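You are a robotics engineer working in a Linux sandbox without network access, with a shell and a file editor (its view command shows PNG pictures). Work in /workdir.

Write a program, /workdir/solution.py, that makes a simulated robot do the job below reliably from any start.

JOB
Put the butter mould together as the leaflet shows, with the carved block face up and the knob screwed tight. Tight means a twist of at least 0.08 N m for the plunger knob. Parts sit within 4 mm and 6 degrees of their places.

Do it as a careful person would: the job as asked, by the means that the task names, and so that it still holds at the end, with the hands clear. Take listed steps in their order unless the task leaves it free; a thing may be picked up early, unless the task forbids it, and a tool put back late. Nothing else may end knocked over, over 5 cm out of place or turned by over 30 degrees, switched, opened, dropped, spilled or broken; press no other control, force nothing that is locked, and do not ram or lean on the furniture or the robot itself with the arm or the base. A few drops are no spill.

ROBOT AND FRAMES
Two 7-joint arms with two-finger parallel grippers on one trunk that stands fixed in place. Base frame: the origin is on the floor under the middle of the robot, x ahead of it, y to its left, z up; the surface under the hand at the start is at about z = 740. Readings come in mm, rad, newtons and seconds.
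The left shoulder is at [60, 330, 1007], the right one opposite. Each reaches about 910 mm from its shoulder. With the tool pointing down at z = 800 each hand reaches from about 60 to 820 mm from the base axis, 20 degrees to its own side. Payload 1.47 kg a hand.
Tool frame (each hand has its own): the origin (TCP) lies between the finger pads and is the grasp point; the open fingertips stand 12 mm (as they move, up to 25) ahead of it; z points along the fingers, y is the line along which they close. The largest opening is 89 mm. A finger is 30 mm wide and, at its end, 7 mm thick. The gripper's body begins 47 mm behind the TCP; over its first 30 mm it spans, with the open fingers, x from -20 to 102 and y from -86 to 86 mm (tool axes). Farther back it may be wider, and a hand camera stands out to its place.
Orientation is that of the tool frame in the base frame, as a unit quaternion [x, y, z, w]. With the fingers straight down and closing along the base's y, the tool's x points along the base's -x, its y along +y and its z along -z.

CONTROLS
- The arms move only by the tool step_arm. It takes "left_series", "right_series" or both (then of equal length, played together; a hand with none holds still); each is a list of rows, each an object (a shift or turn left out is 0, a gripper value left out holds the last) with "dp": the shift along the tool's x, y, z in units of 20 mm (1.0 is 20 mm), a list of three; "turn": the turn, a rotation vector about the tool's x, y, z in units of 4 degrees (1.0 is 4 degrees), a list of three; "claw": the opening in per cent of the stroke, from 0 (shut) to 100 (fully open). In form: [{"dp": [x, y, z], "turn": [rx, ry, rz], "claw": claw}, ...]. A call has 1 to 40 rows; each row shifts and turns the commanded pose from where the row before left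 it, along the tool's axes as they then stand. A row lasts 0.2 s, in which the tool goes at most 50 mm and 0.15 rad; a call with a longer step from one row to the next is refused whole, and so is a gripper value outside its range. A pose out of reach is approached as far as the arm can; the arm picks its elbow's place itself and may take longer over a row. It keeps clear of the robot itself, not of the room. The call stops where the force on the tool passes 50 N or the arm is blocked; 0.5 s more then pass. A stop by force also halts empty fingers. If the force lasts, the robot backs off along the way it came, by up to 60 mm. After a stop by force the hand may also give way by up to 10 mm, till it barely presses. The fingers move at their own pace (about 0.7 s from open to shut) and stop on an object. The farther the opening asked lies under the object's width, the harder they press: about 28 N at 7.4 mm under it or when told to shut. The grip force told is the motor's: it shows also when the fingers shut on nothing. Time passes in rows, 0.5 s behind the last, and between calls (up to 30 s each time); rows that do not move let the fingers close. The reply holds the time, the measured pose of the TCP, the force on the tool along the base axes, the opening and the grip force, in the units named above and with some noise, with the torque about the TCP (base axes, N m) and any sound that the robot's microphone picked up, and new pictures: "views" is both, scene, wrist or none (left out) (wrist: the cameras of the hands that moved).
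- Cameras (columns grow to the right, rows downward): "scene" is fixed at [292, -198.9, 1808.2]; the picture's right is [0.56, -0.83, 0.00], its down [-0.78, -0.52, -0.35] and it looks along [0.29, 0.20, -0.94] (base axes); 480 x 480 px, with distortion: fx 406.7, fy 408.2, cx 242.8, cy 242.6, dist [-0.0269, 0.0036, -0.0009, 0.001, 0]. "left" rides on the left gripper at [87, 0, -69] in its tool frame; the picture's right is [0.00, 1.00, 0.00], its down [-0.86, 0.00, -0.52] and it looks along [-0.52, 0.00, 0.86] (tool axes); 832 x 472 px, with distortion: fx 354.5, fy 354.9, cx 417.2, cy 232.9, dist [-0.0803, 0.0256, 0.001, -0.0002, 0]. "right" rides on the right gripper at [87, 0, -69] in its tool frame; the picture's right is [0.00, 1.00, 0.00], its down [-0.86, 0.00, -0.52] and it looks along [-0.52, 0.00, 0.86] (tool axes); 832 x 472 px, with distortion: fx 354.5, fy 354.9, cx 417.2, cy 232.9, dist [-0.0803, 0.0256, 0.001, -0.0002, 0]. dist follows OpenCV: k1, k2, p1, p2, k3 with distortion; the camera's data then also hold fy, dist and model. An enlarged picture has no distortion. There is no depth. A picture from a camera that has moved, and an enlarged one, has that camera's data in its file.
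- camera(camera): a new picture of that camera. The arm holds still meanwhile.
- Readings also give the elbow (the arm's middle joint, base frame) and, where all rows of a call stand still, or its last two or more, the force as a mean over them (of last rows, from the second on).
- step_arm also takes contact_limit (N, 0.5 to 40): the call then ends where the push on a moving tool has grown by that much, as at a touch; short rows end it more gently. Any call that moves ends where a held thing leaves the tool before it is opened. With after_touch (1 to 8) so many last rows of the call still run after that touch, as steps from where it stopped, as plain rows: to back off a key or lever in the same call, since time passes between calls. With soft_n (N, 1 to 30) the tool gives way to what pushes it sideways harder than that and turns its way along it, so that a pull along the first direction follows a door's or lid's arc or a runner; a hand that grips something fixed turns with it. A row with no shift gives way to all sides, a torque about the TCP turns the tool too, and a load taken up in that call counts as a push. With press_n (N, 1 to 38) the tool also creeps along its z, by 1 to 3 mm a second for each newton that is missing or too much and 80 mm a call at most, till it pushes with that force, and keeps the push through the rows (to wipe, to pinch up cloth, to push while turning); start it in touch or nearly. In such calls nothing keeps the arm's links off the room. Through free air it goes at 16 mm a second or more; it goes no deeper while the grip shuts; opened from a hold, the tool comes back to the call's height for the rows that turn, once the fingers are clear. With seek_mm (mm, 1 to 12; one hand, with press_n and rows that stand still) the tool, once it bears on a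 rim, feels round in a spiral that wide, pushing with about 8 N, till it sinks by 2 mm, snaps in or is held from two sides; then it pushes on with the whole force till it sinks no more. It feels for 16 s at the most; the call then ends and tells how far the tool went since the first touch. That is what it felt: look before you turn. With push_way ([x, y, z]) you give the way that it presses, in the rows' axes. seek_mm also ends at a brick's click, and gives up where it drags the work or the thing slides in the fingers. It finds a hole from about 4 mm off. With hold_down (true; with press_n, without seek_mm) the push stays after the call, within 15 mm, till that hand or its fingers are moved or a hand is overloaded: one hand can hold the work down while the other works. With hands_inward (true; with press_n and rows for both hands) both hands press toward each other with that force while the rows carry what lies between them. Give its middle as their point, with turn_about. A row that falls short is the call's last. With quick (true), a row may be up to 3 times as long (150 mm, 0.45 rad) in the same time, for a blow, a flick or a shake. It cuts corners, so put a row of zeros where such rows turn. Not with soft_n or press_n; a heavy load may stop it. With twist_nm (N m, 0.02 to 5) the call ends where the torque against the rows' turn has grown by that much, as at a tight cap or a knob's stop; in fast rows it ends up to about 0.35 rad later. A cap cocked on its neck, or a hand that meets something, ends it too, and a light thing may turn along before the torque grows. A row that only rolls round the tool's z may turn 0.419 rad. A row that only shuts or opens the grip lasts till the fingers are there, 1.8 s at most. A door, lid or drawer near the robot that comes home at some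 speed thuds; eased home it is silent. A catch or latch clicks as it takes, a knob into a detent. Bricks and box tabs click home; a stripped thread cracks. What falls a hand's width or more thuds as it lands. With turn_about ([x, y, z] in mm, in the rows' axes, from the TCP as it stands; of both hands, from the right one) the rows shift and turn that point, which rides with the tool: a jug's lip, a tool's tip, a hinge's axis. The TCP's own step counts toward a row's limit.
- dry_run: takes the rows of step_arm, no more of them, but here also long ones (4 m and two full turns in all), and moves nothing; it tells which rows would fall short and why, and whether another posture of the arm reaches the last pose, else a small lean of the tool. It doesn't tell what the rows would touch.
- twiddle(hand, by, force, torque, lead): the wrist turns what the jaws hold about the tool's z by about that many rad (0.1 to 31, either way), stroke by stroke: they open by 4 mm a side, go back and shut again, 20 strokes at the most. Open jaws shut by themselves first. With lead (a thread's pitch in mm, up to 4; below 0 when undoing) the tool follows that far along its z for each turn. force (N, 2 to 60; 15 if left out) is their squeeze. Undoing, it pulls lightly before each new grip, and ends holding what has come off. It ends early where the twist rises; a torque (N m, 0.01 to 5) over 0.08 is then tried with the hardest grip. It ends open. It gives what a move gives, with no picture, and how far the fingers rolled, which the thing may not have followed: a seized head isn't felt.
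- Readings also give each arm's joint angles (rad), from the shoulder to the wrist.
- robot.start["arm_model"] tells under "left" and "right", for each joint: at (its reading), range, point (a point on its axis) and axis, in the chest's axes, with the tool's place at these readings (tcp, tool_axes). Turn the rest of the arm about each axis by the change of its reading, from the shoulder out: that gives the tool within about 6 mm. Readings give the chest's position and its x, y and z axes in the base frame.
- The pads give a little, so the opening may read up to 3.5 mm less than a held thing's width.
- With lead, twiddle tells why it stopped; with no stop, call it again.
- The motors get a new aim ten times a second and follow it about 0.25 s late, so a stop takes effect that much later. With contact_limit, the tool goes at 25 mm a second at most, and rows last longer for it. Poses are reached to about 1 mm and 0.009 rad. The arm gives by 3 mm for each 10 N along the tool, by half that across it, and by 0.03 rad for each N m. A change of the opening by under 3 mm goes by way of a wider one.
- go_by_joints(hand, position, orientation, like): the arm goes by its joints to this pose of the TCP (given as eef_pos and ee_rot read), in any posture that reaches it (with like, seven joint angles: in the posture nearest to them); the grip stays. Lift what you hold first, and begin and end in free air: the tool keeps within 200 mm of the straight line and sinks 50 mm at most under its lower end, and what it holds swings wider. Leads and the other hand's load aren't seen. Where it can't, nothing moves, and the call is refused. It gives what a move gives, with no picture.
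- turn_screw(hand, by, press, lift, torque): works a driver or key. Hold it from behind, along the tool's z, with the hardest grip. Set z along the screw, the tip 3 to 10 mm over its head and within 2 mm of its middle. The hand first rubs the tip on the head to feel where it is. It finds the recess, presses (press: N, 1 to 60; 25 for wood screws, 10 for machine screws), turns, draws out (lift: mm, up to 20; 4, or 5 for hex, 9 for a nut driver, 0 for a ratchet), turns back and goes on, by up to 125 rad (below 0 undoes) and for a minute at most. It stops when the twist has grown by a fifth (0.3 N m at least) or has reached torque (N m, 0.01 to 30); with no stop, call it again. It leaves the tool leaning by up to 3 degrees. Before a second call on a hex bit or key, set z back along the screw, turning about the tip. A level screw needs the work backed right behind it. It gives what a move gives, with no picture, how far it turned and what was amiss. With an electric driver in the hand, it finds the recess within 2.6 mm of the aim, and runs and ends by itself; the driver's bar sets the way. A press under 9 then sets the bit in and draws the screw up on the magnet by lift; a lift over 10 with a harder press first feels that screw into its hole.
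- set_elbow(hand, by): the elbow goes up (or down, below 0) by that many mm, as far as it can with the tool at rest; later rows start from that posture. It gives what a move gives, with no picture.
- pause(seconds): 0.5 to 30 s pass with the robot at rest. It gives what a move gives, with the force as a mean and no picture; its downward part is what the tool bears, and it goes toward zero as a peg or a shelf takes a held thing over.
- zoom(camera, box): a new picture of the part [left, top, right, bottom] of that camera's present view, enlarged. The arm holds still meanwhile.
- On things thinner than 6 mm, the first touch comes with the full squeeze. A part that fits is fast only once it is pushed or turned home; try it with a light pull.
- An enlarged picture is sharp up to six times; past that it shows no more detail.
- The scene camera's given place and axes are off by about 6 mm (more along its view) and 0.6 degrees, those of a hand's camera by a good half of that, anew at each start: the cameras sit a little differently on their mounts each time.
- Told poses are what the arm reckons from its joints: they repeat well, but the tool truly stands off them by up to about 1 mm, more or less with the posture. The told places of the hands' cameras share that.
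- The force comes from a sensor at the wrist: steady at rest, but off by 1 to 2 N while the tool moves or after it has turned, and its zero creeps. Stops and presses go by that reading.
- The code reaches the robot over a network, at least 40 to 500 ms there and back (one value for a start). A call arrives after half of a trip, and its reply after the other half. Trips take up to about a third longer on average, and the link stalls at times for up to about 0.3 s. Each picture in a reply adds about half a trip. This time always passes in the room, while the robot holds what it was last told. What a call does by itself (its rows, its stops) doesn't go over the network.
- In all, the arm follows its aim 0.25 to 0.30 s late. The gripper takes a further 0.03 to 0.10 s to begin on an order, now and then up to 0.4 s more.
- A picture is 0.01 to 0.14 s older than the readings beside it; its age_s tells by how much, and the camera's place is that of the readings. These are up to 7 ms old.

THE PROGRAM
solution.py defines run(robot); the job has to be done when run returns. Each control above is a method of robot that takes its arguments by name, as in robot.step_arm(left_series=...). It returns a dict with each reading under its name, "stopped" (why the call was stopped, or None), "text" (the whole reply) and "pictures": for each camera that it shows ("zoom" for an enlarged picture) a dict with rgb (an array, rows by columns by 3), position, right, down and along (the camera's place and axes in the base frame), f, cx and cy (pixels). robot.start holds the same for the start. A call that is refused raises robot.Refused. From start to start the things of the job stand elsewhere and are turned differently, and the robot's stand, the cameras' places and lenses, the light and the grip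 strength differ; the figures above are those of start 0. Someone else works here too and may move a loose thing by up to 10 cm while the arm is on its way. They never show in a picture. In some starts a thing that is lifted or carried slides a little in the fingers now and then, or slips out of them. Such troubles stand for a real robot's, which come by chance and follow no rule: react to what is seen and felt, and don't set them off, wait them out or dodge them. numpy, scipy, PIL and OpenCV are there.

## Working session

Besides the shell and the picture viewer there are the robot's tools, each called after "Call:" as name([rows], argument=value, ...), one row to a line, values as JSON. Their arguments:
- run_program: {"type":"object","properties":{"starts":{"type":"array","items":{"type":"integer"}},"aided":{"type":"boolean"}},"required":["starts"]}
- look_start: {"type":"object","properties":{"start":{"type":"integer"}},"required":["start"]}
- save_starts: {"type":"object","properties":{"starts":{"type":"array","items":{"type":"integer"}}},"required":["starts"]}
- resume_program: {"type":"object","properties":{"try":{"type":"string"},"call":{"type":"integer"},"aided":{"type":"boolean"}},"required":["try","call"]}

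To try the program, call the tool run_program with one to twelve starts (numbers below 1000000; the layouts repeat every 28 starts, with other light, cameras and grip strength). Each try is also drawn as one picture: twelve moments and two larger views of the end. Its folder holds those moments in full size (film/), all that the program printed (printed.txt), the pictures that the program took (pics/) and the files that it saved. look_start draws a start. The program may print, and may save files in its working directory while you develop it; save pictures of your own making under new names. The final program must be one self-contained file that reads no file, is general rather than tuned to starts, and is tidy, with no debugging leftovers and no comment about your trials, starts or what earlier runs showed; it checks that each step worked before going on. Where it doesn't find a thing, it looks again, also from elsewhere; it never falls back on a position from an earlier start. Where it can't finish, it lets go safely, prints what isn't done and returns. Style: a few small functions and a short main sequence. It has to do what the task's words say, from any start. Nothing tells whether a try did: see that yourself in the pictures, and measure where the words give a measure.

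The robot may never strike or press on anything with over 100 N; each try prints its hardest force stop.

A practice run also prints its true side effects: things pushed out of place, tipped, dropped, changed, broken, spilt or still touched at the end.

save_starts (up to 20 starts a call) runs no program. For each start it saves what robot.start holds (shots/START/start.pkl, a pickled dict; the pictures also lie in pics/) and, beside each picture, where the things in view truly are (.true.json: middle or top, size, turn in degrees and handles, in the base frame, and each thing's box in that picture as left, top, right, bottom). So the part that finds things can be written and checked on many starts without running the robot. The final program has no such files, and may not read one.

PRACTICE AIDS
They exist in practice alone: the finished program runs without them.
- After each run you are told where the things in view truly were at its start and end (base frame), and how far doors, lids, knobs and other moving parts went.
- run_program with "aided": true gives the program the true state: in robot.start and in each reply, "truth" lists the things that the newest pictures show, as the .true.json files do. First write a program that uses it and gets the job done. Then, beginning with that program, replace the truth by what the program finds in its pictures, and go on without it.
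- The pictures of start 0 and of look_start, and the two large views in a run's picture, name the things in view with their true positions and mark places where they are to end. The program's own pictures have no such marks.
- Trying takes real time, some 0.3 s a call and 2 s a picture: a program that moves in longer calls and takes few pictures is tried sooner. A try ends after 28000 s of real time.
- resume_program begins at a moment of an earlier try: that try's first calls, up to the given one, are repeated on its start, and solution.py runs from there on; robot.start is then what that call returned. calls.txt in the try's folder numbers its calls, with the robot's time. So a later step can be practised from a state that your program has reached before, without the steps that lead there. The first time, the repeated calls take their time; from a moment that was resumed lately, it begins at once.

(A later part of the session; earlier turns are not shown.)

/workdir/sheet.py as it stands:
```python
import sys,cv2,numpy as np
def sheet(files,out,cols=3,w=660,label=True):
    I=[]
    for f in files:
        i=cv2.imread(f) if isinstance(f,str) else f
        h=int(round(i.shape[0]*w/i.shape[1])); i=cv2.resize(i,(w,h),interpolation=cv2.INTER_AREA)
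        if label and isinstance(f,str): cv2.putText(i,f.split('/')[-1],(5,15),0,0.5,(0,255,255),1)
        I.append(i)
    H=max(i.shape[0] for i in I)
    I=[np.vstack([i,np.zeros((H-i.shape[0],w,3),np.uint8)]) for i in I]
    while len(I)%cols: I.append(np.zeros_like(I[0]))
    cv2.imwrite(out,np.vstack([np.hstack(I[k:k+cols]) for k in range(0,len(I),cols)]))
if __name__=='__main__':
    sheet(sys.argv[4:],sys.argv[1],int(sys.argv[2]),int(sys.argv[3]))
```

```bash
cd /workdir && cat src/d_arm.py src/e_bench.py src/f_hand.py
```

```text
# ---------------------------------------------------------------- arms

STRETCH = 640.0
OPEN = 88.8


def tool_pose(xyz, yaw, tilt=0.0):
    """Fingers down, the tool's x (the camera's side) heading yaw; with tilt the fingers point towards that side."""
    return pose(xyz, vector(0, 0, yaw)) @ pose(rotvec=(np.pi, 0, 0)) @ pose(rotvec=(0, tilt, 0))


def rows_through(poses, opening=None):
    grip = {} if opening is None else {"claw": float(np.clip(100 * opening / OPEN, 0, 100))}
    return [{"dp": (step[:3, 3] / 20).tolist(), "turn": (rotvec(step) / (4 * DEG)).tolist(), **grip}
            for step in inv(poses[:-1]) @ poses[1:]]


class Arm:
    """One arm with its camera. It keeps the pose last ordered (aim), and the part held with its pose in the tool."""

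    def __init__(self, robot, name):
        self.robot, self.name, self.reading = robot, name, robot.start
        self.shoulder = np.add(robot.start["chest position"], robot.start["arm_model"][name]["point"][1])
        self.outward = np.sign(self.shoulder[1])
        self.home = tool_pose((400, 430 * self.outward, 1030), 0)
        self.aim, self.parked, self.part, self.hold, self.width = self.tool, False, None, SAME, 0
        self.first_view = View(self)
        self.first_view.hand, lens = [], self.first_view.lens
        axes = Rotation.from_matrix(np.c_[lens["right"], lens["down"], lens["along"]])
        self.mount = self.told_mount = inv(self.tool) @ pose(lens["position"], axes.as_rotvec())

    @property
    def tool(self):
        turn = Rotation.from_quat(self.reading[self.name + "_ee_rot"])
        return pose(self.reading[self.name + "_eef_pos"], turn.as_rotvec())

    @property
    def opening(self):
        return self.reading[self.name + "_grip_width"]

    @property
    def holding(self):
        return self.part is not None and abs(self.opening - self.width + 1) < 4.5

    def call(self, control, **arguments):
        try:
            self.reading = {**self.reading, **getattr(self.robot, control)(**arguments)}
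        except self.robot.Refused as refusal:
            raise Trouble(f"{control} was refused: {refusal}")
        return self.reading["stopped"] or ""

    def step(self, rows, **options):
        """Plays the rows; returns whether the touch asked for ended them."""
        for first in range(0, len(rows), 40):
            stopped = self.call("step_arm", **{self.name + "_series": rows[first:first + 40]}, **options)
            slipped = self.part and not self.holding
            if "as much as was asked" in stopped and not slipped:
                return True
            if stopped or slipped:
                self.aim = self.tool
                raise Trouble(f"the {self.part.shape.name} slipped out" if slipped else f"the {self.name} arm {stopped}")
        return False

    def look(self):
        self.call("camera", camera=self.name)
        return View(self)

    def unrolled(self, xyz, axis):
        """The tool's pose with this place and axis when the last joint is near its middle."""
        out = unit((xyz - 247 * axis - self.shoulder) * (1, 1, 0))
        x = out - (axis - (0, 0, 1)) * (out * axis).sum(-1, keepdims=True) / (1.0001 - axis[..., 2:])
        T, y = pose(xyz), unit(np.cross(axis, x))
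        T[..., :3, :3] = np.stack([np.cross(y, axis), y, axis], -1)
        return T

    def roll(self, T):
        return heading(self.unrolled(T[..., :3, 3], T[..., :3, 2]).swapaxes(-1, -2) @ T)

    def wrist(self, T):
        return self.unrolled(T[..., :3, 3], T[..., :3, 2])[..., :3, :] @ (-76, 0, -247, 1)

    def stretch(self, T):
        return norm(self.wrist(T) - self.shoulder)

    def reaches(self, T, spare=0):
        wrist, axis = self.wrist(T), T[..., :3, 2]
        stretch, out = norm(wrist - self.shoulder), unit((wrist - self.shoulder) * (1, 1, 0))
        return ((stretch > 240) & (stretch < STRETCH - spare) & (wrist[..., 0] > 180) & (abs(self.roll(T)) < 140 * DEG)
                & (axis[..., 2] < -0.17) & ((axis * out).sum(-1) > -0.6) & (abs(np.cross(axis, out)[..., 2]) < 0.7))

    def path(self, goal, pace):
        """Poses along the straight line to the goal, turning the way that the last joint allows."""
        start = self.aim
        turn = norm(rotvec(inv(start) @ goal))
        n = int(max(norm(goal[:3, 3] - start[:3, 3]), 150 * turn) / pace) + 1
        while True:
            line = np.linspace(start, goal, n + 1)
            rolls = np.linspace(self.roll(start), self.roll(goal), n + 1)
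            poses = self.unrolled(line[:, :3, 3], unit(line[:, :3, 2])) @ flat(0, 0, 0, rolls)
            if norm(rotvec(inv(poses[:-1]) @ poses[1:])).max() < 0.145:
                return poses
            n += 1 + n // 8

    def follow(self, poses, opening=None, touch=None):
        """Goes through the poses. With touch (N) it returns whether it met something on a straight way."""
        self.parked = False
        if self.step(rows_through(poses, opening), **({"contact_limit": touch} if touch else {})):
            way = (poses[-1] - poses[0])[:3, 3]
            share = np.clip((self.tool - poses[0])[:3, 3] @ way / (way @ way), 0, 1)
            self.aim = poses[round(share * (len(poses) - 1))].copy()
            self.aim[:3, 3] = poses[0][:3, 3] + share * way
            return True
        off = inv(poses[-1]) @ self.tool
        self.aim = poses[-1] @ pose(0.5 * off[:3, 3], 0.5 * rotvec(off))
        return False

    def feel(self, goal, touch, pace=2):
        return self.follow(self.path(goal, pace), touch=touch)

    def miss(self, goal):
        off = inv(goal) @ self.tool
        return norm(off[:3, 3]) + 60 * norm(rotvec(off))

    def go(self, goal, pace=35, within=3.0):
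        """Moves through free air, and makes sure that the tool arrives."""
        for _ in range(3):
            if self.miss(goal) > within:
                self.follow(self.path(goal, pace))
        if self.miss(goal) > 6:
            self.aim = self.tool
            raise Trouble(f"the {self.name} arm fell short of its aim")

    def wipe(self, poses, force):
        """Goes through level poses while it presses down lightly."""
        self.step(rows_through(poses), press_n=force, push_way=(-self.aim[2, :3]).tolist())
        self.aim = lifted(poses[-1], self.tool[2, 3] - poses[-1][2, 3])

    def grip(self, opening):
        self.step(rows_through(np.array([SAME] * 3), opening))

    def park(self):
        """Rests beside the work."""
        self.go(lifted(self.aim, max(0, 960 - self.aim[2, 3])), 40)
        self.go(self.home, 45, within=6)
        self.parked = True

    def unwind(self):
        """Goes, from free air, to its resting place in a posture with the elbow up."""
        self.call("go_by_joints", hand=self.name, position=self.home[:3, 3].tolist(), like=[0, -0.3, 0, 2.1, 0, 1.3, 0],
                  orientation=Rotation.from_matrix(self.home[:3, :3]).as_quat().tolist())
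        self.aim, self.parked = self.home, True


@functools.lru_cache
def hand_points(opening):
    """Points on the underside of the fingers, the gripper's body and the camera, in the tool frame."""
    tip, y, span = fingertip(opening), opening / 2, 45 + opening / 2
    layers = [(-16, 16, y, y + 8, tip), (-9, 9, y, y + 13, tip - 10), (-16, 16, y, y + 8, tip - 20),
              (-17, 17, y, y + 22, tip - 38), (-22, 22, 0, span, -45), (22, 104, 0, 45, -45),
              (-45, 104, 0, span, -80), (-50, 104, 0, 50, -130)]
    return np.array([(x, side * y, z) for x0, x1, y0, y1, z in layers for side in (-1, 1)
                     for x in np.linspace(x0, x1, 2 + int((x1 - x0) // max(12, 5 - z / 5)))
                     for y in np.linspace(y0, y1, 2 + int((y1 - y0) // max(12, 5 - z / 5)))])


def clearance(arm, heights, poses, points):
    """How far the wrist, and these points of the tool, stay over what stands under them at each pose."""
    ball = np.vstack([60 * bearing(np.arange(8) * np.pi / 4) - (0, 0, 45), (0, 0, -75)])
    points = np.concatenate([apply(poses, points), arm.wrist(poses)[:, None] + ball], 1)
    return (points[..., 2] - TABLE - heights[cells(points)]).min(1)


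# ---------------------------------------------------------------- the bench

RACK = [(END, flat(0, -75, 6)), (END, flat(0, -25, 6)), (SIDE, flat(0, 25, 6, np.pi)), (SIDE, flat(0, 75, 6, np.pi))]
SURVEY = [((600, 350, 1040), 0, 36), ((510, 310, 1060), 95, 12), ((600, 80, 1040), -23, 28), ((480, -120, 1060), -100, 15)]


class Thing:
    """A shape where it was last seen, with the parts that sit in it."""

    def __init__(self, shape, T, fitted=()):
        self.shape, self.pose, self.fitted, self.lost = shape, T, list(fitted), False

    @property
    def items(self):
        return [(self.shape, SAME), *self.fitted]


class Bench:
    """The two arms and what is known of the things on the table."""

    def __init__(self, robot):
        self.arms, self.random = [Arm(robot, name) for name in ("left", "right")], np.random.default_rng(0)
        self.things, self.base, self.rest, self.busy, self.tight = [], None, None, None, False
        self.unknown = self.clutter = None

    def others(self, *but):
        return [item for thing in self.things if not (thing in but or thing.lost) for item in placed(thing.pose, thing.items)]

    def heights(self, margin, *but):
        heights = grown(footprint(self.others(*but)), margin)
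        return heights + 2.5 * (heights > 0)

    def nearest_arm(self, point):
        return min(self.arms, key=lambda arm: norm(point - arm.shoulder))

    def make_room(self, arm):
        for other in self.arms:
            if other is not arm and not other.parked:
                other.park()


def travel(bench, arm, goal, opening=None):
    """Up, across over what stands on the way, and down to the goal. A part is carried low, so that it cannot fall far."""
    bench.make_room(arm)
    points = hand_points(round(max(arm.opening, opening or 0)))
    if arm.part:
        points = np.vstack([points, apply(arm.hold, arm.part.shape.sample)])
    poses = arm.path(goal, 15 if arm.part else 32)
    safe = poses[:, 2, 3] + 11 - clearance(arm, bench.heights(12, arm.part), poses, points)
    safe = grey_closing(safe, 5) if arm.part else np.maximum(safe.max(), poses[:, 2, 3])
    safe[[0, -1]] = np.maximum(safe, poses[:, 2, 3])[[0, -1]]
    rows = np.arange(len(poses))
    poses[:, 2, 3] = (safe - 30 * abs(rows[:, None] - rows)).max(1)
    arm.go(poses[0], 15)
    arm.follow(np.concatenate([[arm.aim], poses[1:]]), opening)
    arm.go(poses[-1])
    arm.go(goal, 15)


def survey(bench, offset=(0, 0, 0)):
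    """Pictures of the whole table from both hands."""
    views = []
    for arm, ((x, y, z), yaw, tilt) in itertools.product(bench.arms, SURVEY):
        travel(bench, arm, tool_pose(np.add((x, y * arm.outward, z), offset), yaw * arm.outward * DEG, tilt * DEG), 10)
        views.append(arm.look())
    return views


def look_round(bench, point):
    """Pictures of a place from four sides."""
    arm, views = bench.nearest_arm(point), []
    out = (point - arm.shoulder) * (1, 1, 0)
    for yaw in np.arctan2(out[1], out[0]) + (np.array([-110, -37, 37, 110]) + bench.random.uniform(-8, 8)) * DEG:
        spot = out + 70 * bearing(yaw)
        spot = unit(spot) * np.clip(norm(spot), 380, 620)
        tilt = np.clip(31 * DEG + np.arctan(((out - spot) @ bearing(yaw) - 87) / 260), 0, 40 * DEG)
        travel(bench, arm, tool_pose((*(arm.shoulder + spot)[:2], 965), yaw, tilt), 10)
        views.append(arm.look())
    return views


def take_stock(bench, offset):
    """Finds the parts, and whatever else stands on the table."""
    bench.things = []
    views = survey(bench, offset)
    base, _ = detect(views, wood_map(views), [(BASE, SAME)], [])
    for arm in bench.arms:
        calibrate(arm, views, [([(BASE, SAME)], base)])
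    wood = wood_map(views)
    for shape in (BASE, REST, PLUNGER, BLOCK, YOKE, YOKE, KNOB):
        thing = Thing(shape, SAME, RACK if shape is REST else ())
        thing.pose, share = detect(views, wood, thing.items, bench.others())
        if share < SURE:
            raise Trouble(f"the {shape.name} is not found")
        bench.things.append(thing)
    for arm in bench.arms:
        calibrate(arm, views, [(thing.items, thing.pose) for thing in bench.things])
    for thing in bench.things:
        thing.pose, _ = fit(views, thing.items, thing.pose, bench.others(thing), (3, 3, 0, 0, 0, 2))
    wood, other, green = level(views, 0)
    unknown = (green == 0) & (grown(footprint(bench.others()), 20) == 0)
    bench.unknown, bench.clutter = (cv2.morphologyEx(np.uint8(grid), cv2.MORPH_OPEN, np.ones((9, 9)))
                                    for grid in (unknown, unknown & (wood + other > 0)))
    bench.base, bench.rest = bench.things[:2]


def settled(shape, T):
    """The pose without the slight lean and height that a fit leaves on a thing that rests squarely."""
    k = abs(T[2, :3]).argmax()
    level_it = np.cross(T[:3, k] * np.sign(T[2, k]), (0, 0, 1))
    if norm(level_it) * norm(shape.bounds[1] - shape.middle) < 1.8:
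        T = about(apply(T, shape.middle), pose(rotvec=level_it)) @ T
    low = apply(T, shape.points)[:, 2].min() - TABLE
    return lifted(T, -low) if low < 2.5 else T


def update(bench, views, things):
    """Checks each of these things that is in view against where it should be, and finds those that are not there."""
    doubtful = []
    for thing in things:
        others, T, share = bench.others(thing), thing.pose, 0
        if not thing.lost:
            if len(agreement(views, placed(T, thing.items), others)) < 150:
                continue
            T, share = fit(views, thing.items, T, others, (2, 2, 1, 0.7, 0.7, 1.5))
        if share > 0.7:
            thing.pose = settled(thing.shape, T)
        else:
            thing.lost = True
            doubtful.append((thing, (T, share + 0.05)))
    for thing, near_old in doubtful:
        others = bench.others()
        found = (detect(views, wood_map(views), thing.items, others) if thing.shape in (BASE, REST)
                 else find(views, thing.shape, apply(thing.pose, thing.shape.middle), others))
        T, share = max(found, near_old, key=lambda f: f[1])
        if share > SURE:
            thing.pose, thing.lost = settled(thing.shape, T), False


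def look_again(bench, point):
    """Finds out how things stand round this point, and all over the table if something is not there."""
    views = look_round(bench, point)
    update(bench, views, [bench.base, bench.rest])
    if not bench.base.lost:
        bench.things += [Thing(*item) for item in placed(bench.base.pose, bench.base.fitted)]
        bench.base.fitted = []
    update(bench, views, bench.things[2:])
    lost = [thing for thing in bench.things if thing.lost]
    if lost:
        update(bench, survey(bench, bench.random.uniform(-20, 20, 3)), lost)


# ---------------------------------------------------------------- handling

# A grip: the tool's pose in the part's frame before and after the fingers shut, the width held, the opening before.
Grip = collections.namedtuple("Grip", "start held width opening")
BACK = pose((0, 0, -45))


def is_clear(bench, arm, heights, poses, opening):
    """Whether the hand at each pose keeps off the table and all that stands on it."""
    clear, points = np.ones(len(poses), bool), hand_points(round(opening))
    for some in (points[::9], points):
        clear[clear] = clearance(arm, heights, poses[clear], some) > 1.5
    clear[clear] = ~bench.clutter[cells(apply(poses[clear], points[::3]))].any(1)
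    return clear


def pick(bench, arm, part, grip):
    """Looks at the part from close by, and grips it."""
    bench.busy, name, others = part, part.shape.name, bench.others(part)
    travel(bench, arm, part.pose @ grip.start @ BACK, grip.opening)
    T, share = fit([arm.look()], part.items, part.pose, others, (3, 3, 0.3, 0, 0, 2.5))
    if share < SURE:
        raise Trouble(f"the {name} is not where it was")
    part.pose = lifted(T, (part.pose - T)[2, 3])
    goal = part.pose @ grip.start
    arm.go(goal @ BACK)
    if arm.feel(goal, 6, 5) and arm.miss(goal) > 4:
        arm.go(goal @ BACK, 15)
        raise Trouble(f"the fingers met something on their way to the {name}")
    arm.grip(grip.width - 9)
    arm.part, arm.width = part, grip.width
    arm.hold = inv(arm.tool) @ goal @ inv(grip.held)
    if not arm.holding:
        release(arm, grip.opening)
        raise Trouble(f"the fingers did not get the {name}")
    T, _ = fit([arm.look()], part.items, goal @ inv(grip.held), others, (1.5, 1.5, 0.7, 0.1, 0.1, 1))
    arm.hold = inv(arm.tool) @ T


def release(arm, opening):
    """Lets go of the part, and draws the hand back."""
    arm.part.pose, arm.part = arm.tool @ arm.hold, None
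    arm.grip(opening)
    arm.go(arm.aim @ BACK, 10)


def refit_hold(bench, arm, view):
    """Measures how the part sits in the fingers, where it may have slid."""
    part = arm.part
    spin, nod = (2 if part.shape in kinds else 0.15 for kinds in ([PLUNGER, KNOB], [KNOB]))
    kept, slid = (fit([view], part.items, view.tool @ arm.hold, bench.others(part), slack, view.tool)
                  for slack in [(0.2, 0.2, 0.1, 0.05, 0.05, spin / 6), (2.5, 0.7, 2.5, nod, 2, spin)])
    part.pose, share = slid if slid[1] > kept[1] + 0.04 else kept
    arm.hold = inv(view.tool) @ part.pose
    return share


def set_down(bench, arm, goal):
    """Sets the held part down on the table, at this pose."""
    part = arm.part
    travel(bench, arm, lifted(goal @ inv(arm.hold), 14))
    refit_hold(bench, arm, arm.look())
    down = goal @ inv(arm.hold)
    arm.go(lifted(down, 10), 5)
    arm.feel(lifted(down, -4), 3)
    release(arm, arm.width + 14)
    part.pose = goal


def spots_for(bench, arm, part, lie, held, start):
    """Free places where the hand, with this grip, can set the part down in this lie; the handiest first."""
    spots = GRID[::12, ::12].reshape(-1, 2)
    room = distance_to(footprint(bench.others(part)) + bench.unknown)
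    spots = spots[(room[cells(spots)] > 40) & (norm(spots - arm.shoulder[:2]) < 760)]
    goals = (flat(*spots.T, 0)[:, None] @ flat(0, 0, 0, np.arange(18) * 20 * DEG) @ lie).reshape(-1, 4, 4)
    goals = goals[arm.reaches(goals @ held, 30) & arm.reaches(lifted(goals @ held @ BACK, 30), 30)]
    tools, gaps = goals @ held, room[cells(apply(goals, part.shape.sample[::5]))].min(1, initial=60)
    aslant = abs(np.cross(tools[:, :3, 2], unit(tools[:, :3, 3] - arm.shoulder))[:, 2])
    cost = (norm((tools - start)[:, :2, 3]) + 40 * abs(arm.roll(tools) - arm.roll(start)) + 0.5 * abs(arm.stretch(tools) - 480)
            + 300 * aslant - 3 * gaps + bench.random.uniform(0, 30, len(goals)))
    goals = goals[gaps > 25][np.argsort(cost[gaps > 25])[:1500]]
    return goals[is_clear(bench, arm, bench.heights(15, part), goals @ held, 70)]
```

```bash
cd /workdir && cat src/f_shift.py src/g_job.py; echo ------; cat dbg.py
```

```text
# ---------------------------------------------------------------- bringing a part upright and within reach

def round_clamps(height, width, face, least):
    return [(flat(0, 0, height, turn * DEG), width, face, least) for turn in range(0, 180, 30)]


# Where a part may be pinched: a frame whose y runs from pad to pad, the width, the face, the least share to cover.
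ALONG_Z, ALONG_X = (np.pi / 2, 0, 0), (0, 0, np.pi / 2)
CLAMPS = {
    BLOCK: [(pose((0, 0, 8)), 51, (99, 16), 0.1), (pose((0, 0, 8), ALONG_Z), 16, (99, 51), 0.2)],
    SIDE: [(pose((0, 0, 30)), 13, (180, 60), 0.2), (pose((0, 0, 30), ALONG_Z), 60, (130, 13), 0.15)],
    END: [(pose((0, 0, 32)), 12, (59, 64), 0.15), (pose((0, 0, 32), ALONG_X), 58.8, (12, 64), 0.1),
          (pose((0, 0, 32), ALONG_Z), 64, (59, 12), 0.1)],
    YOKE: [(pose((0, 0, 41)), 16, (102, 34), 0.2), (pose((0, 0, 41), ALONG_Z), 34, (79, 16), 0.15)],
    PLUNGER: [(pose((0, 0, 6)), 50.4, (98, 12), 0.2), *round_clamps(42, 24, (7, 48), 0.4)],
    KNOB: [(pose((0, 0, 19.5), ALONG_Z), 39, (18, 18), 0.5), *round_clamps(25.5, 42, (10, 10), 0.6)]}
# The ways to rest on the table, and how many regrips each lies from upright: upright, on an end, flat, upside down.
LIES = pose(rotvec=np.array([(0, 0, 0), (0, 1, 0), (0, -1, 0), (1, 0, 0), (-1, 0, 0), (2, 0, 0)]) * np.pi / 2)
REGRIPS = np.array([0, 1, 1, 2, 2, 2])


def resting(shape, lie):
    T = LIES[lie] @ pose(-shape.middle)
    return lifted(T, TABLE - apply(T, shape.points)[:, 2].min())


@functools.lru_cache
def pinches(width, face, least):
    """Tool poses, in a clamp's frame, that put the pads on its face; and how weak each hold is."""
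    random, n = np.random.default_rng(0), 40000
    pad = vector(*np.ix_(np.linspace(-13, 13, 7), [0], np.linspace(-38, -3, 9))).reshape(-1, 3)
    tips = random.uniform(-1, 1, (n, 3)) * (min(face[0] / 2 + 18, 80), 0, face[1] / 2 + 18)
    poses = pose(tips, vector(0, random.uniform(-np.pi, np.pi, n), 0)) @ flat(0, 0, 0, random.integers(2, size=n) * np.pi)
    points = apply(np.float32(poses), np.float32(pad))[..., ::2]
    on = (np.array(face) / 8 + 0.5 - abs(points) / 4).clip(0, 1).prod(-1)
    share = on.sum(1) / on.sum(1).max()
    lever = norm((points * on[..., None]).sum(1) / (on.sum(1, keepdims=True) + 1e-9))
    return (poses @ pose((0, 0, -fingertip(width))))[share > least], (40 * (1 - share) + 0.7 * lever)[share > least]


def touches_hand(points, opening):
    """Whether any of the points, in the tool frame, lies in the fingers, the gripper's body or its camera."""
    return within([*fingers(round(opening)).solids, box((-46, 106), 100, (-138, -42))], points).any(-1)


@functools.lru_cache
def grips(shape):
    """For each clamp its width and its grips, with their costs and the best lie in which each can set the part down."""
    found = []
    for frame, width, face, least in CLAMPS[shape]:
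        held, weak = pinches(width, face, least)
        free = ~touches_hand(apply(np.float32(inv(frame @ held)), np.float32(shape.sample[::3])), width + 8)
        held, costs = frame @ held[free], []
        for lie, regrips in enumerate(REGRIPS):
            tools = resting(shape, lie) @ held
            low = (tools[:, 2, :3] @ hand_points(round(width + 14)).T).min(1) + tools[:, 2, 3] - TABLE
            wrist = tools[:, 2, 3] - TABLE - 247 * tools[:, 2, 2] - 76 * np.sin(lean(tools))
            can = (low > 2) & (wrist > 85) & (tools[:, 2, 2] < -0.25)
            costs.append(np.where(can, weak[free] + (lean(tools) / DEG) ** 2 / 60 + 500 * regrips, np.inf))
        can = np.isfinite(costs).any(0)
        found.append((width, held[can], np.min(costs, 0)[can], np.argmin(costs, 0)[can]))
    return found


def takes(bench, part, T, regrips=3, margin=5, askew=0.0):
    """Ways to take the part at T and leave it under so many regrips from upright: (arm, grip, lie), the best first."""
    shape, heights, found = part.shape, bench.heights(margin, part), []
    turned = about(apply(T, shape.middle), flat(0, 0, 0, askew)) @ T
    for arm, (width, held, costs, lies) in itertools.product(bench.arms, grips(shape)):
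        opening = min(OPEN, width / np.cos(askew) + 36 * np.tan(abs(askew)) + 3.2 * margin)
        tools = turned @ held
        left = np.flatnonzero((REGRIPS[lies] < regrips) & (tools[:, 2, 2] < -0.25))
        for poses in (tools, lifted(tools, 30), tools @ BACK):
            left = left[arm.reaches(poses[left], 4)]
        for poses in (tools, tools @ pose((0, 0, -20)), tools @ BACK):
            left = left[is_clear(bench, arm, heights, poses[left], opening)]
        cost = costs[left] + (lean(tools[left]) / DEG) ** 2 / 60 + 5 * abs(arm.roll(tools[left]))
        cost += bench.random.uniform(0, 6, len(left))
        for lie in np.unique(lies[left]):
            best = (k for k in np.argsort(cost) if lies[left[k]] == lie)
            free = (k for k in itertools.islice(best, 60) if not touches_hand(apply(inv(tools[left[k]]) @ T, shape.skin[::5]), opening))
            found += [(cost[k], arm, Grip(inv(T) @ tools[left[k]], held[left[k]], width, opening), lie)
                      for k in itertools.islice(free, 2)]
    return [way[1:] for way in sorted(found, key=lambda way: way[0])]


def plan_shift(bench, part, wanted):
    """An arm, a grip and a goal that leave the part upright where it is wanted, or a regrip nearer to that."""
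    for margin, askew in [(5, 0), (2.5, 0)] + [(4, side * angle * DEG) for angle in (15, 28, 40) for side in (-1, 1)]:
        for arm, grip, lie in takes(bench, part, part.pose, 3, margin, askew)[:12]:
            goals = spots_for(bench, arm, part, resting(part.shape, lie), grip.held, part.pose @ grip.start)
            for goal in goals[(np.arange(25) ** 2 * len(goals)) // 625] if lie and len(goals) else goals:
                if takes(bench, part, goal, REGRIPS[lie]) if lie else wanted(goal):
                    return arm, grip, goal


def drag(bench, part):
    """Draws a part that is too far to grip towards the robot, with the shut fingertips on its top."""
    points = apply(part.pose, part.shape.points)
    top = np.r_[apply(part.pose, part.shape.middle)[:2], points[:, 2].max()]
    arm = bench.nearest_arm(top)
    out = unit((top - arm.shoulder) * (1, 1, 0))
    T = tool_pose(top - 8 * out, np.arctan2(out[1], out[0]), 45 * DEG) @ pose((16, 0, -fingertip(0)))
    if norm((top - arm.shoulder)[:2]) < 680 or not arm.reaches(T, -8):
        raise Trouble(f"no hand can take the {part.shape.name}")
    room = distance_to(footprint(bench.others(part)))
    ways = [-length * bearing(np.arctan2(out[1], out[0]) + turn * DEG) for length in (130, 100, 70) for turn in (0, -20, 20, -40, 40)]
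    way = max(ways, key=lambda way: min(15, room[cells(np.linspace(points + 0.2 * way, points + way, 12))].min()))
    travel(bench, arm, lifted(T, 12), 0)
    if arm.feel(lifted(T, -4), 3):
        arm.wipe(arm.path(pose(way) @ arm.aim, 5), 5)
        part.pose = pose(way) @ part.pose
    arm.go(lifted(arm.aim, 40), 15)
    look_again(bench, part.pose[:3, 3])


def shift_part(bench, part, wanted):
    """Brings a part one step nearer to standing upright at a spot that passes the wanted test."""
    bench.busy = part
    plan = plan_shift(bench, part, wanted)
    if plan:
        arm, grip, goal = plan
        pick(bench, arm, part, grip)
        set_down(bench, arm, goal)
    else:
        drag(bench, part)


# ---------------------------------------------------------------- the mould

ORDER = BLOCK, SIDE, SIDE, END, END, YOKE, YOKE, PLUNGER, KNOB
# The places of each kind of part in the base's frame; how far over its place it begins to go in, and waits.
PLACES = {BLOCK: [flat(0, 0, 26)], SIDE: [flat(0, -32.5, 22), flat(0, 32.5, 22, np.pi)],
          END: [flat(x, 0, 30, np.pi / 2) for x in (-56.2, 56.2)], YOKE: [flat(x, 0, 53, np.pi / 2) for x in (-76.2, 76.2)],
          PLUNGER: [flat(0, 0, 42)], KNOB: [flat(0, 0, 109.4)]}
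ENTRY = {BLOCK: 4, SIDE: 20, END: 52, YOKE: 29, PLUNGER: 52, KNOB: 11.6}
HOVER = {BLOCK: 18, SIDE: 28, END: 64, YOKE: 47, PLUNGER: 66, KNOB: 40}
# The grip on an upright part: width between the pads, height of the fingertips on the part, spare opening.
GRASP = {BASE: (50.8, 24.5, 7), BLOCK: (51, 4, 16), SIDE: (13, 32, 16), END: (12, 36, 16),
         YOKE: (16, 45.5, 18), PLUNGER: (24, 44, 18), KNOB: (42, 12, 18)}


def upright_grip(shape, yaw, shift=0.0):
    width, height, spare = GRASP[shape]
    T = tool_pose(vector(shift, 0, height + fingertip(width)), yaw)
    return Grip(T, T, width, width + spare)


def base_moves(bench):
    """The best way to slide the base: its goal, grip and arm, the loose parts in the way, and the lane that it needs."""
    base = bench.base
    shifts = np.array([(0, 0, 0)] + [(x - base.pose[0, 3], y - base.pose[1, 3], turn) for x in range(340, 641, 20)
                                     for y in range(-120, 121, 20) for turn in range(-90, 91, 15)])

    def slid(share):
        return flat(*(base.pose[:2, 3] + share * shifts[:, :2]).T, TABLE, heading(base.pose) + share * shifts[:, 2] * DEG)

    goals = slid(1)
    used = apply(goals, [(76, 0, 0), (-76, 0, 0), (0, 33, 0), (0, -33, 0)])
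    reach = np.max([norm((used - arm.shoulder)[..., :2]).max(1) for arm in bench.arms], 0)
    cost = reach.clip(600) + 0.2 * norm(shifts[:, :2]) + 0.2 * abs(shifts[:, 2]) + 30 * shifts.any(1)
    rim = BASE.outline(np.array([300, 0, 300]), 12)[0]
    swept = np.array([np.float32(apply(slid(share), rim[rim[:, 2] == 0])[..., :2]) for share in np.linspace(0, 1, 14)])
    loose, under = bench.things[2:], cells(swept)

    def meets(grid):
        gaps = distance_to(grid)[under].min(2)
        return (gaps < np.minimum(gaps[0] - 2, 15)).any(0)

    blocked = np.array([meets(footprint(placed(thing.pose, thing.items))) for thing in loose])
    barred = meets(bench.unknown + footprint(bench.others(base, *loose))) | (reach > 680)
    for k in np.argsort(cost + 150 * blocked.sum(0) + 1e4 * barred)[:(~barred).sum()]:
        if k == 0:
            return None
        for arm, shift, yaw in itertools.product(bench.arms, (-70, 70), (0, np.pi)):
            grip = upright_grip(BASE, yaw, shift)
            tools = np.array([base.pose, goals[k]]) @ grip.held
            if arm.reaches(lifted(tools, 45), 4).all() and arm.stretch(tools).min() > 270 and np.ptp(arm.roll(tools)) < np.pi:
                in_way = [thing for thing, hit in zip(loose, blocked[:, k]) if hit]
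                return goals[k], grip, arm, in_way, cv2.convexHull(swept[:, k].reshape(-1, 2))


def place_base(bench):
    """Takes a step towards having the base where both hands reach all of it; returns whether it is there."""
    move = base_moves(bench)
    if not move:
        return True
    goal, grip, arm, in_way, lane = move
    if in_way:
        shift_part(bench, in_way[0], lambda T: cv2.pointPolygonTest(lane, tuple(T[:2, 3]), True) < -85)
        return False
    pick(bench, arm, bench.base, grip)
    arm.follow(arm.path(goal @ inv(bench.base.pose) @ arm.aim, 8))
    release(arm, grip.opening)
    bench.base.pose = goal
    sight_base(bench, arm.look())
    return True


def sight_base(bench, view):
    """The base's pose as this view shows it."""
    base = bench.base
    T, share = fit([view], base.items, base.pose, bench.others(base), (2, 2, 1, 0.15, 0.15, 0.8))
    if share < SURE:
        raise Trouble("the mould is not where it was")
    base.pose = flat(*T[:2, 3], TABLE, heading(T))
    return T


def open_places(bench, shape):
    """The places still open for this kind of part, in each way round that it may sit."""
    taken = [T[:3, 3] for kind, T in bench.base.fitted if kind is shape]
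    turns = {SIDE: [0], KNOB: np.arange(24) * 15 * DEG}.get(shape, [0, np.pi])
    return np.array([T @ flat(0, 0, 0, turn) for T in PLACES[shape] for turn in turns
                     if all(norm(T[:3, 3] - other) > 20 for other in taken)])


def seat_of(bench, part, height=2.0):
    """The part's pose in the base's frame, if it sits in an open place."""
    for place in open_places(bench, part.shape):
        off = inv(bench.base.pose @ place) @ part.pose
        turn = rotvec(off) * (1, 1, 0.3 if part.shape is KNOB else 1)
        if norm(off[:2, 3]) < 2.5 and abs(off[2, 3]) < height and norm(turn) < 4 * DEG and not part.lost:
            return place @ flat(*off[:2, 3], 0, heading(off))


def missing(bench):
    """Counts the parts that are seen in their places as fitted, and lists the kinds still to go in."""
    for part in bench.things[2:]:
        seat = seat_of(bench, part)
        if seat is not None and (bench.tight or part.shape is not KNOB):
            bench.things.remove(part)
            bench.base.fitted.append((part.shape, seat))
    left = list(ORDER)
    for shape, _ in bench.base.fitted:
        left.remove(shape)
    return left


def loose_part(bench, shape):
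    """A part of this kind from the table, else from the rest."""
    if not any(thing.shape is shape for thing in bench.things):
        rest = bench.rest
        _, T = rest.fitted.pop([kind for kind, _ in rest.fitted].index(shape))
        bench.things.append(Thing(shape, rest.pose @ T))
    return next(thing for thing in bench.things if thing.shape is shape)


def choose(bench, heights, shape, T):
    """The arm, grip and place that take an upright part at T straight into the mould, if there are any."""
    yaws = np.arange(0, 360, 15 if shape in (PLUNGER, KNOB) else 180) * DEG
    shifts, places, plans = 25 * np.cos(yaws) * (shape is SIDE), open_places(bench, shape), []
    grip = upright_grip(shape, yaws, shifts)
    starts, ends = T @ grip.held, lifted(bench.base.pose @ places[:, None] @ grip.held, HOVER[shape])
    for arm in bench.arms if T[2, 2] > 0.99999 else ():
        can = arm.reaches(lifted(starts, 70)) & is_clear(bench, arm, heights, starts, grip.opening)
        for place, tools in zip(places, ends) if can.any() else ():
            cost = (arm.roll(starts) ** 2 + arm.roll(tools) ** 2 + abs(np.sin(2 * yaws)) * (shape is PLUNGER)
                    + np.maximum(arm.stretch(starts), arm.stretch(tools)) / 50)
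            plans += [(cost[k], arm, k, place) for k in np.flatnonzero(can & arm.reaches(tools))]
    if plans:
        _, arm, k, place = min(plans, key=lambda plan: plan[0])
        return arm, upright_grip(shape, yaws[k], shifts[k]), place


def line_up(bench, arm, place):
    """From one picture of both the held part and the mould, brings the part just over its place.

    Returns the tool's pose with the part in its place.
    """
    shape = arm.part.shape
    view = arm.look()
    if refit_hold(bench, arm, view) < 0.5:
        raise Trouble(f"the {shape.name} is not seen as it should sit in the hand")
    goal = upright(sight_base(bench, view) @ place) @ inv(arm.hold)
    arm.go(lifted(goal, ENTRY[shape] + 4), 5, within=1)
    return goal


def jiggle(arm):
    """Circles under a light push, so that a part which rests on a rim finds its way in."""
    angle = np.linspace(0, 6 * np.pi, 31)
    size = np.sin(angle / 6)
    arm.wipe(arm.aim @ pose(2.2 * size[:, None] * bearing(angle), vector(0, 0, 0.7 * DEG * size * np.sin(1.6 * angle))), 4)


def insert(bench, arm, place):
    """Lowers the held part into its place, feeling its way."""
    shape = arm.part.shape
    for _ in range(2):
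        goal = line_up(bench, arm, place)
        for tries_left in (2, 1, 0):
            arm.feel(lifted(arm.aim, goal[2, 3] - 4 - arm.aim[2, 3]), 4)
            if arm.tool[2, 3] - goal[2, 3] < 2:
                return
            if tries_left:
                jiggle(arm)
        arm.go(lifted(goal, HOVER[shape]), 6)
    raise Trouble(f"the {shape.name} does not go in")


def set_on_thread(bench, arm, place):
    """Sets the held knob on the plunger's thread."""
    goal = line_up(bench, arm, place)
    if norm(arm.hold[:2, 3]) > 1.5 or lean(arm.hold) > 2.5 * DEG:
        raise Trouble("the knob sits askew in the fingers")
    if not arm.feel(lifted(goal, ENTRY[KNOB] - 6), 4, 1):
        raise Trouble("the knob does not meet the thread")


def tighten(bench, arm):
    """Turns the held knob until the twist rises to well over what counts as tight."""
    for _ in range(5):
        stopped = arm.call("twiddle", hand=arm.name, by=20, force=15, torque=0.15, lead=2)
        bench.tight, arm.aim = "torque asked" in stopped, arm.tool
        if bench.tight:
            return


def fit_part(bench, shape):
    """Puts a part of this kind in its place, or first brings it to where a hand can do so."""
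    part = bench.busy = loose_part(bench, shape)
    if part.lost or bench.base.lost:
        raise Trouble(f"the {shape.name if part.lost else 'mould'} is not found")
    heights = bench.heights(5, part)
    plan = choose(bench, heights, shape, part.pose)
    if not plan:
        return shift_part(bench, part, lambda T: choose(bench, heights, shape, T))
    arm, grip, place = plan
    on_thread = shape is KNOB and seat_of(bench, part, ENTRY[KNOB] - 3) is not None
    pick(bench, arm, part, grip)
    if not on_thread:
        travel(bench, arm, lifted(bench.base.pose @ place @ inv(arm.hold), HOVER[shape]))
        (set_on_thread if shape is KNOB else insert)(bench, arm, place)
    if shape is KNOB:
        tighten(bench, arm)
        release(arm, grip.opening)
        part.pose = bench.base.pose @ place
        return look_again(bench, part.pose[:3, 3])
    release(arm, grip.width + 8)
    view = arm.look()
    seen = sight_base(bench, view)
    T, share = fit([view], part.items, seen @ place, bench.others(part), (1, 1, 1.5, 0.7, 0.7, 1))
    part.pose = bench.base.pose @ inv(seen) @ T
    if share < 0.7 or seat_of(bench, part) is None:
        raise Trouble(f"the {shape.name} is not seen in its place")


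def free_hands(bench):
    """Sets down what a hand still holds, and notes what has slipped out of it."""
    for arm in bench.arms:
        part = arm.part
        if part and not arm.holding:
            part.pose, part.lost, arm.part = arm.tool @ arm.hold, True, None
        elif part is bench.base and part:
            release(arm, GRASP[BASE][0] + GRASP[BASE][2])
            part.pose = flat(*part.pose[:2, 3], TABLE, heading(part.pose))
        elif part:
            lie = max(range(len(LIES)), key=lambda lie: LIES[lie][2, :3] @ (arm.tool @ arm.hold)[2, :3])
            goals = spots_for(bench, arm, part, resting(part.shape, lie), inv(arm.hold), arm.tool)
            set_down(bench, arm, goals[0]) if len(goals) else release(arm, arm.width + 14)


def recover(bench):
    """Frees the hands, and looks how things stand where the trouble arose."""
    free_hands(bench)
    suspect = next((thing for thing in bench.things if thing.lost), bench.busy)
    look_again(bench, apply(suspect.pose, suspect.shape.middle))


def assemble(bench):
    """Works through the leaflet's steps; after any trouble it looks again and goes on from what it sees."""
    base_placed, troubled = bool(bench.base.fitted), False
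    for _ in range(60):
        try:
            if troubled:
                recover(bench)
            troubled, left = False, missing(bench)
            if not left:
                return
            base_placed = base_placed or place_base(bench)
            if base_placed:
                fit_part(bench, left[0])
        except Trouble as trouble:
            print(trouble)
            troubled = True


def run(robot):
    bench = Bench(robot)
    for arm in bench.arms:
        arm.unwind()
    take_stock(bench, (0, 0, 0))
    assemble(bench)
    for arm in bench.arms:
        arm.park()


------


# ======== development wrapper
import pickle, time, sys, traceback
np.set_printoptions(precision=2, suppress=True, linewidth=200)
_run, _call, _fit, _look = run, Arm.call, fit, Arm.look
LOG = open('log.txt', 'w'); T0 = time.time(); REC = []; N = [0]
_print = print
def log(*a): _print(*a, file=LOG, flush=True)
def print(*a): _print(*a); log('>>', *a)
def stack(): return '/'.join(f.name for f in traceback.extract_stack()[:-2] if f.name not in ('run', '<module>', 'step', 'call', '_c', '<lambda>', 'g', 'assemble', 'fit_part') and 'solution' in f.filename)
def _c(self, control, **kw):
    r = _call(self, control, **kw); R = self.reading; N[0] += 1
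    if control != 'camera':
        n = len(kw.get(self.name + '_series', []))
        log(N[0], f"{R['time_s']:.0f}s/{time.time()-T0:.0f}", self.name[0], stack(), n, self.tool[:3, 3], 'F', np.round(R[self.name + '_force'], 1), 'M', np.round(R[self.name + '_wrist_torque'], 2), 'w', self.opening, R[self.name + '_finger_force'], (r or '').replace('the force on the tool changed by as much as was asked', 'TOUCH').split('; the comm')[0][:90], R.get('sound', ''))
    return r
def _l(self):
    v = _look(self); v.no = N[0]
    if self.part and 'truth' in self.reading:
        P = self.tool @ self.hold; c = apply(P, (0, 0, self.part.shape.size[2] / 2))
        for t in sorted([t for t in self.reading['truth'] if self.part.shape.name in t['name']], key=lambda t: norm(c - t['centre']))[:1]:
            log('   truth-held', (t['centre'] - c) @ self.tool[:3, :3], 'tilt', t['tilt'], t['foot_top_z'], 'yaw', round(wrap(t['yaw'] * DEG - heading(P), np.pi) / DEG, 1))
    REC.append((N[0], self.name, {k: x for k, x in self.reading.items()}, self.mount, self.part and self.part.shape.name, self.hold)); return v
FITS = []
def _f(views, items, T, others=(), *a):
    U, share = _fit(views, items, T, others, *a)
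    st = stack()
    if 'take_stock' not in st and 'detect' not in st:
        d = inv(T) @ U
        log('   fit', st.replace('/<genexpr>', '').split('/')[-1], views[0].no, items[0][0].name, f'{share:.2f}', d[:3, 3], rotvec(d) / DEG)
        FITS.append((views[0].no, [(s.name, P) for s, P in items], T, U, [(s.name, P) for s, P in others], a))
    return U, share
Arm.call, Arm.look, fit = _c, _l, _f
import io, base64, zlib
SHAPES = {s.name: s for s in (BASE, REST, BLOCK, SIDE, END, YOKE, PLUNGER, KNOB)}
class _P(pickle.Pickler):
    def persistent_id(self, o):
        if isinstance(o, Shape): return 'S' + o.name
        if isinstance(o, type) and o.__name__ in ('Arm', 'Bench', 'Thing'): return 'C' + o.__name__
        if isinstance(o, View): return 'N'
        if o is ROBOT[0]: return 'R'
        if isinstance(o, dict) and 'rgb' in o: return 'N'
class _U(pickle.Unpickler):
    def persistent_load(self, p): return {'S': lambda: SHAPES[p[1:]], 'C': lambda: globals()[p[1:]], 'N': lambda: None, 'R': lambda: ROBOT[0]}[p[0]]()
ROBOT = [None]
def save(bench):
    f = io.BytesIO(); _P(f).dump(bench); open(f'state{N[0]}.b64', 'wb').write(base64.b64encode(zlib.compress(f.getvalue())))
def saving(f):
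    def g(bench, *a):
        log('== state', N[0], f.__name__, a and a[0].name); save(bench); return f(bench, *a)
    return g
_fp = fit_part
def fit_part(bench, shape):
    for k in range(4):
        try: return _fp(bench, shape)
        except Trouble as e:
            print('TROUBLE', shape.name, str(e)[:100])
            arm = next(a for a in bench.arms if not a.parked)
            part = next(thing for thing in bench.things if thing.shape is shape)
            if arm.part and arm.opening > GRASP[shape][0] - 5: raise
            arm.part = None; arm.aim = arm.tool; arm.go(lifted(arm.aim, max(0, 960 - arm.aim[2, 3]))); arm.look()
            t = min([t for t in arm.reading['truth'] if shape.name in t['name']], key=lambda t: norm(part.pose[:2, 3] - t['centre'][:2]))
            print(t)
            if t['tilt'] > 3: raise
            part.pose = flat(*t['centre'][:2], t['foot_top_z'][0], heading(part.pose) + wrap(t['yaw'] * DEG - heading(part.pose), np.pi))
    raise Trouble('gave up')
fit_part, place_base = saving(fit_part), saving(place_base)
def run(robot):
    ROBOT[0] = robot
    try:
        if RESUME:
            N[0] = RESUME[0]; assemble(_U(io.BytesIO(zlib.decompress(base64.b64decode(RESUME[1])))).load())
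        else: _run(robot)
    except Exception: _print(''.join(l for l in traceback.format_exc().splitlines(True) if l.strip(' ^~\n'))[-700:])
    pickle.dump((REC, FITS), open('rec.pkl', 'wb'))
    _print(f'real {time.time()-T0:.0f} cpu {time.process_time():.0f}')
```

```bash
cd /workdir; cat dev.py show.py lg.sh t9.py layouts.py; ls runs | tail -20
```

```text
import pickle,glob,time,json,sys,os
os.environ['OMP_NUM_THREADS']='1'
for f in sorted(glob.glob('src/*.py')): exec(compile(open(f).read(),f,'exec'))
from sheet import sheet
np.set_printoptions(precision=2,suppress=True,linewidth=200)
class FR:
    def __init__(s,n=0): s.start=pickle.load(open(f'shots/{n}/start.pkl','rb'))
def mkview(arm,r):
    arm.reading=r
    return View(arm)
def draw(view,items,others=(),scale=2):
    im=cv2.resize(view.lens['rgb'][:,:,::-1],None,fx=scale,fy=scale,interpolation=cv2.INTER_CUBIC)
    P=view.visible(items,others)[0]
    for u,v in (view.project(P)+0.5)*scale-0.5: cv2.circle(im,(int(round(u)),int(round(v))),1,(0,0,255),-1)
    return im
def mnt(a): d=inv(a.told_mount)@a.mount; return np.r_[d[:3,3],rotvec(d)/DEG]
exec(open('dev.py').read())
import copy
SH={s.name:s for s in (BASE,REST,BLOCK,SIDE,END,YOKE,PLUNGER,KNOB)}
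def load(run):
    REC,FITS=pickle.load(open(glob.glob(f'runs/{run}*')[0]+'/rec.pkl','rb')); b=Bench(FR()); arms={a.name:a for a in b.arms}
    R={r[0]:r for r in REC}
    def view(no):
        _,n,r,m,p,h=R[no]; a=copy.copy(arms[n]); a.mount=[x for x in REC if x[1]==n][-1][3]; return mkview(a,r)
    return R,FITS,view
def named(l): return [(SH[n],P) for n,P in l]
if __name__=='__main__':
    R,FITS,view=load(sys.argv[1]); ims=[]
    for no in map(int,sys.argv[2:]):
        v=view(no); F=[f for f in FITS if f[0]==no]
        items=[i for f in F for i in placed(f[3],named(f[1]))]
        im=draw(v,items) if items else cv2.resize(v.lens['rgb'][:,:,::-1],None,fx=2,fy=2)
        cv2.putText(im,str(no),(10,40),0,1.3,(0,255,255),2); ims.append(im)
    sheet(ims,'v/a.png',1 if len(ims)==1 else 2,1400 if len(ims)==1 else 832)
#!/bin/bash
grep -v 'travel\|^>>\|release/\|pick/g' /workdir/runs/$1*/log.txt | sed 's/insert\///; s/go\/move/go/; s/stopped in row/row/; s/ (left hand)//; s/ (right hand)//; s/  */ /g' | cut -c1-${2:-170}
exec(open('show.py').read().split("if __name__")[0])
class Stop(Exception): pass
def stock(run):
    R,FITS,view=load(run); b=Bench(FR(int(run.split('start')[1]))); arms={a.name:a for a in b.arms}
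    V=[mkview(arms[R[n][1]],R[n][2]) for n in sorted(R)[:8]]
    globals()['survey']=lambda *a:V
    t=time.time(); take_stock(b,0); print(run,'stock',round(time.time()-t,1)); return b
if __name__=='__main__':
    b=stock('020_start24')
    for th in b.things: print(th.shape.name,th.pose[:3,3],round(heading(th.pose)/DEG))
    t=time.time(); m=base_moves(b); print(m[0][:3,3],heading(m[0])/DEG,m[2].name,time.time()-t); b.base.pose=m[0]
    for sh in (BLOCK,SIDE,END,YOKE,PLUNGER,KNOB):
        p=loose_part(b,sh); t=time.time(); H=b.heights(5,p); c=choose(b,H,sh,p.pose); print(sh.name,c and c[0].name,round(time.time()-t,2))
        t=time.time(); g=grips(sh); print('  grips',[(len(x[1]),np.bincount(x[3],minlength=6).tolist()) for x in g[:3]],round(time.time()-t,1))
import json,glob,pickle
L={}
for n in range(28):
    T={}
    for f in glob.glob(f'shots/{n}/pics/*.true.json'):
        for t in (lambda j: j['things'] if isinstance(j,dict) else j)(json.load(open(f))): T[(t['name'],tuple(t['centre']))]=t
    L[n]=list(T.values())
if __name__=='__main__':
    for n in L:
        s=f'{n:2d}'
        for name in ['mould base','drying rest','carved block','butter plunger','mould yoke','plunger knob']:
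            for t in L[n]:
                if t['name']==name: s+=f" {name.split()[1][:2]}({t['centre'][0]:.0f},{t['centre'][1]:.0f},{t['yaw']:.0f})"
        print(s)
    print({t['name'] for n in L for t in L[n]})
    for n in L: print(n,[(t['name'],t['centre'][:2],t['yaw']) for t in L[n] if t['name'] not in ['mould base','drying rest','carved block','butter plunger','mould yoke','plunger knob','long side','end piece']],end='; ')
011_start19
011_start22
011_start23
011_start24
011_start26
011_start8
012_start15
012_start18
012_start22
012_start9
013_start9
014_start9
015_start9
016_start4
017_start4
018_start4
019_start4
020_start10
020_start13
020_start24
```

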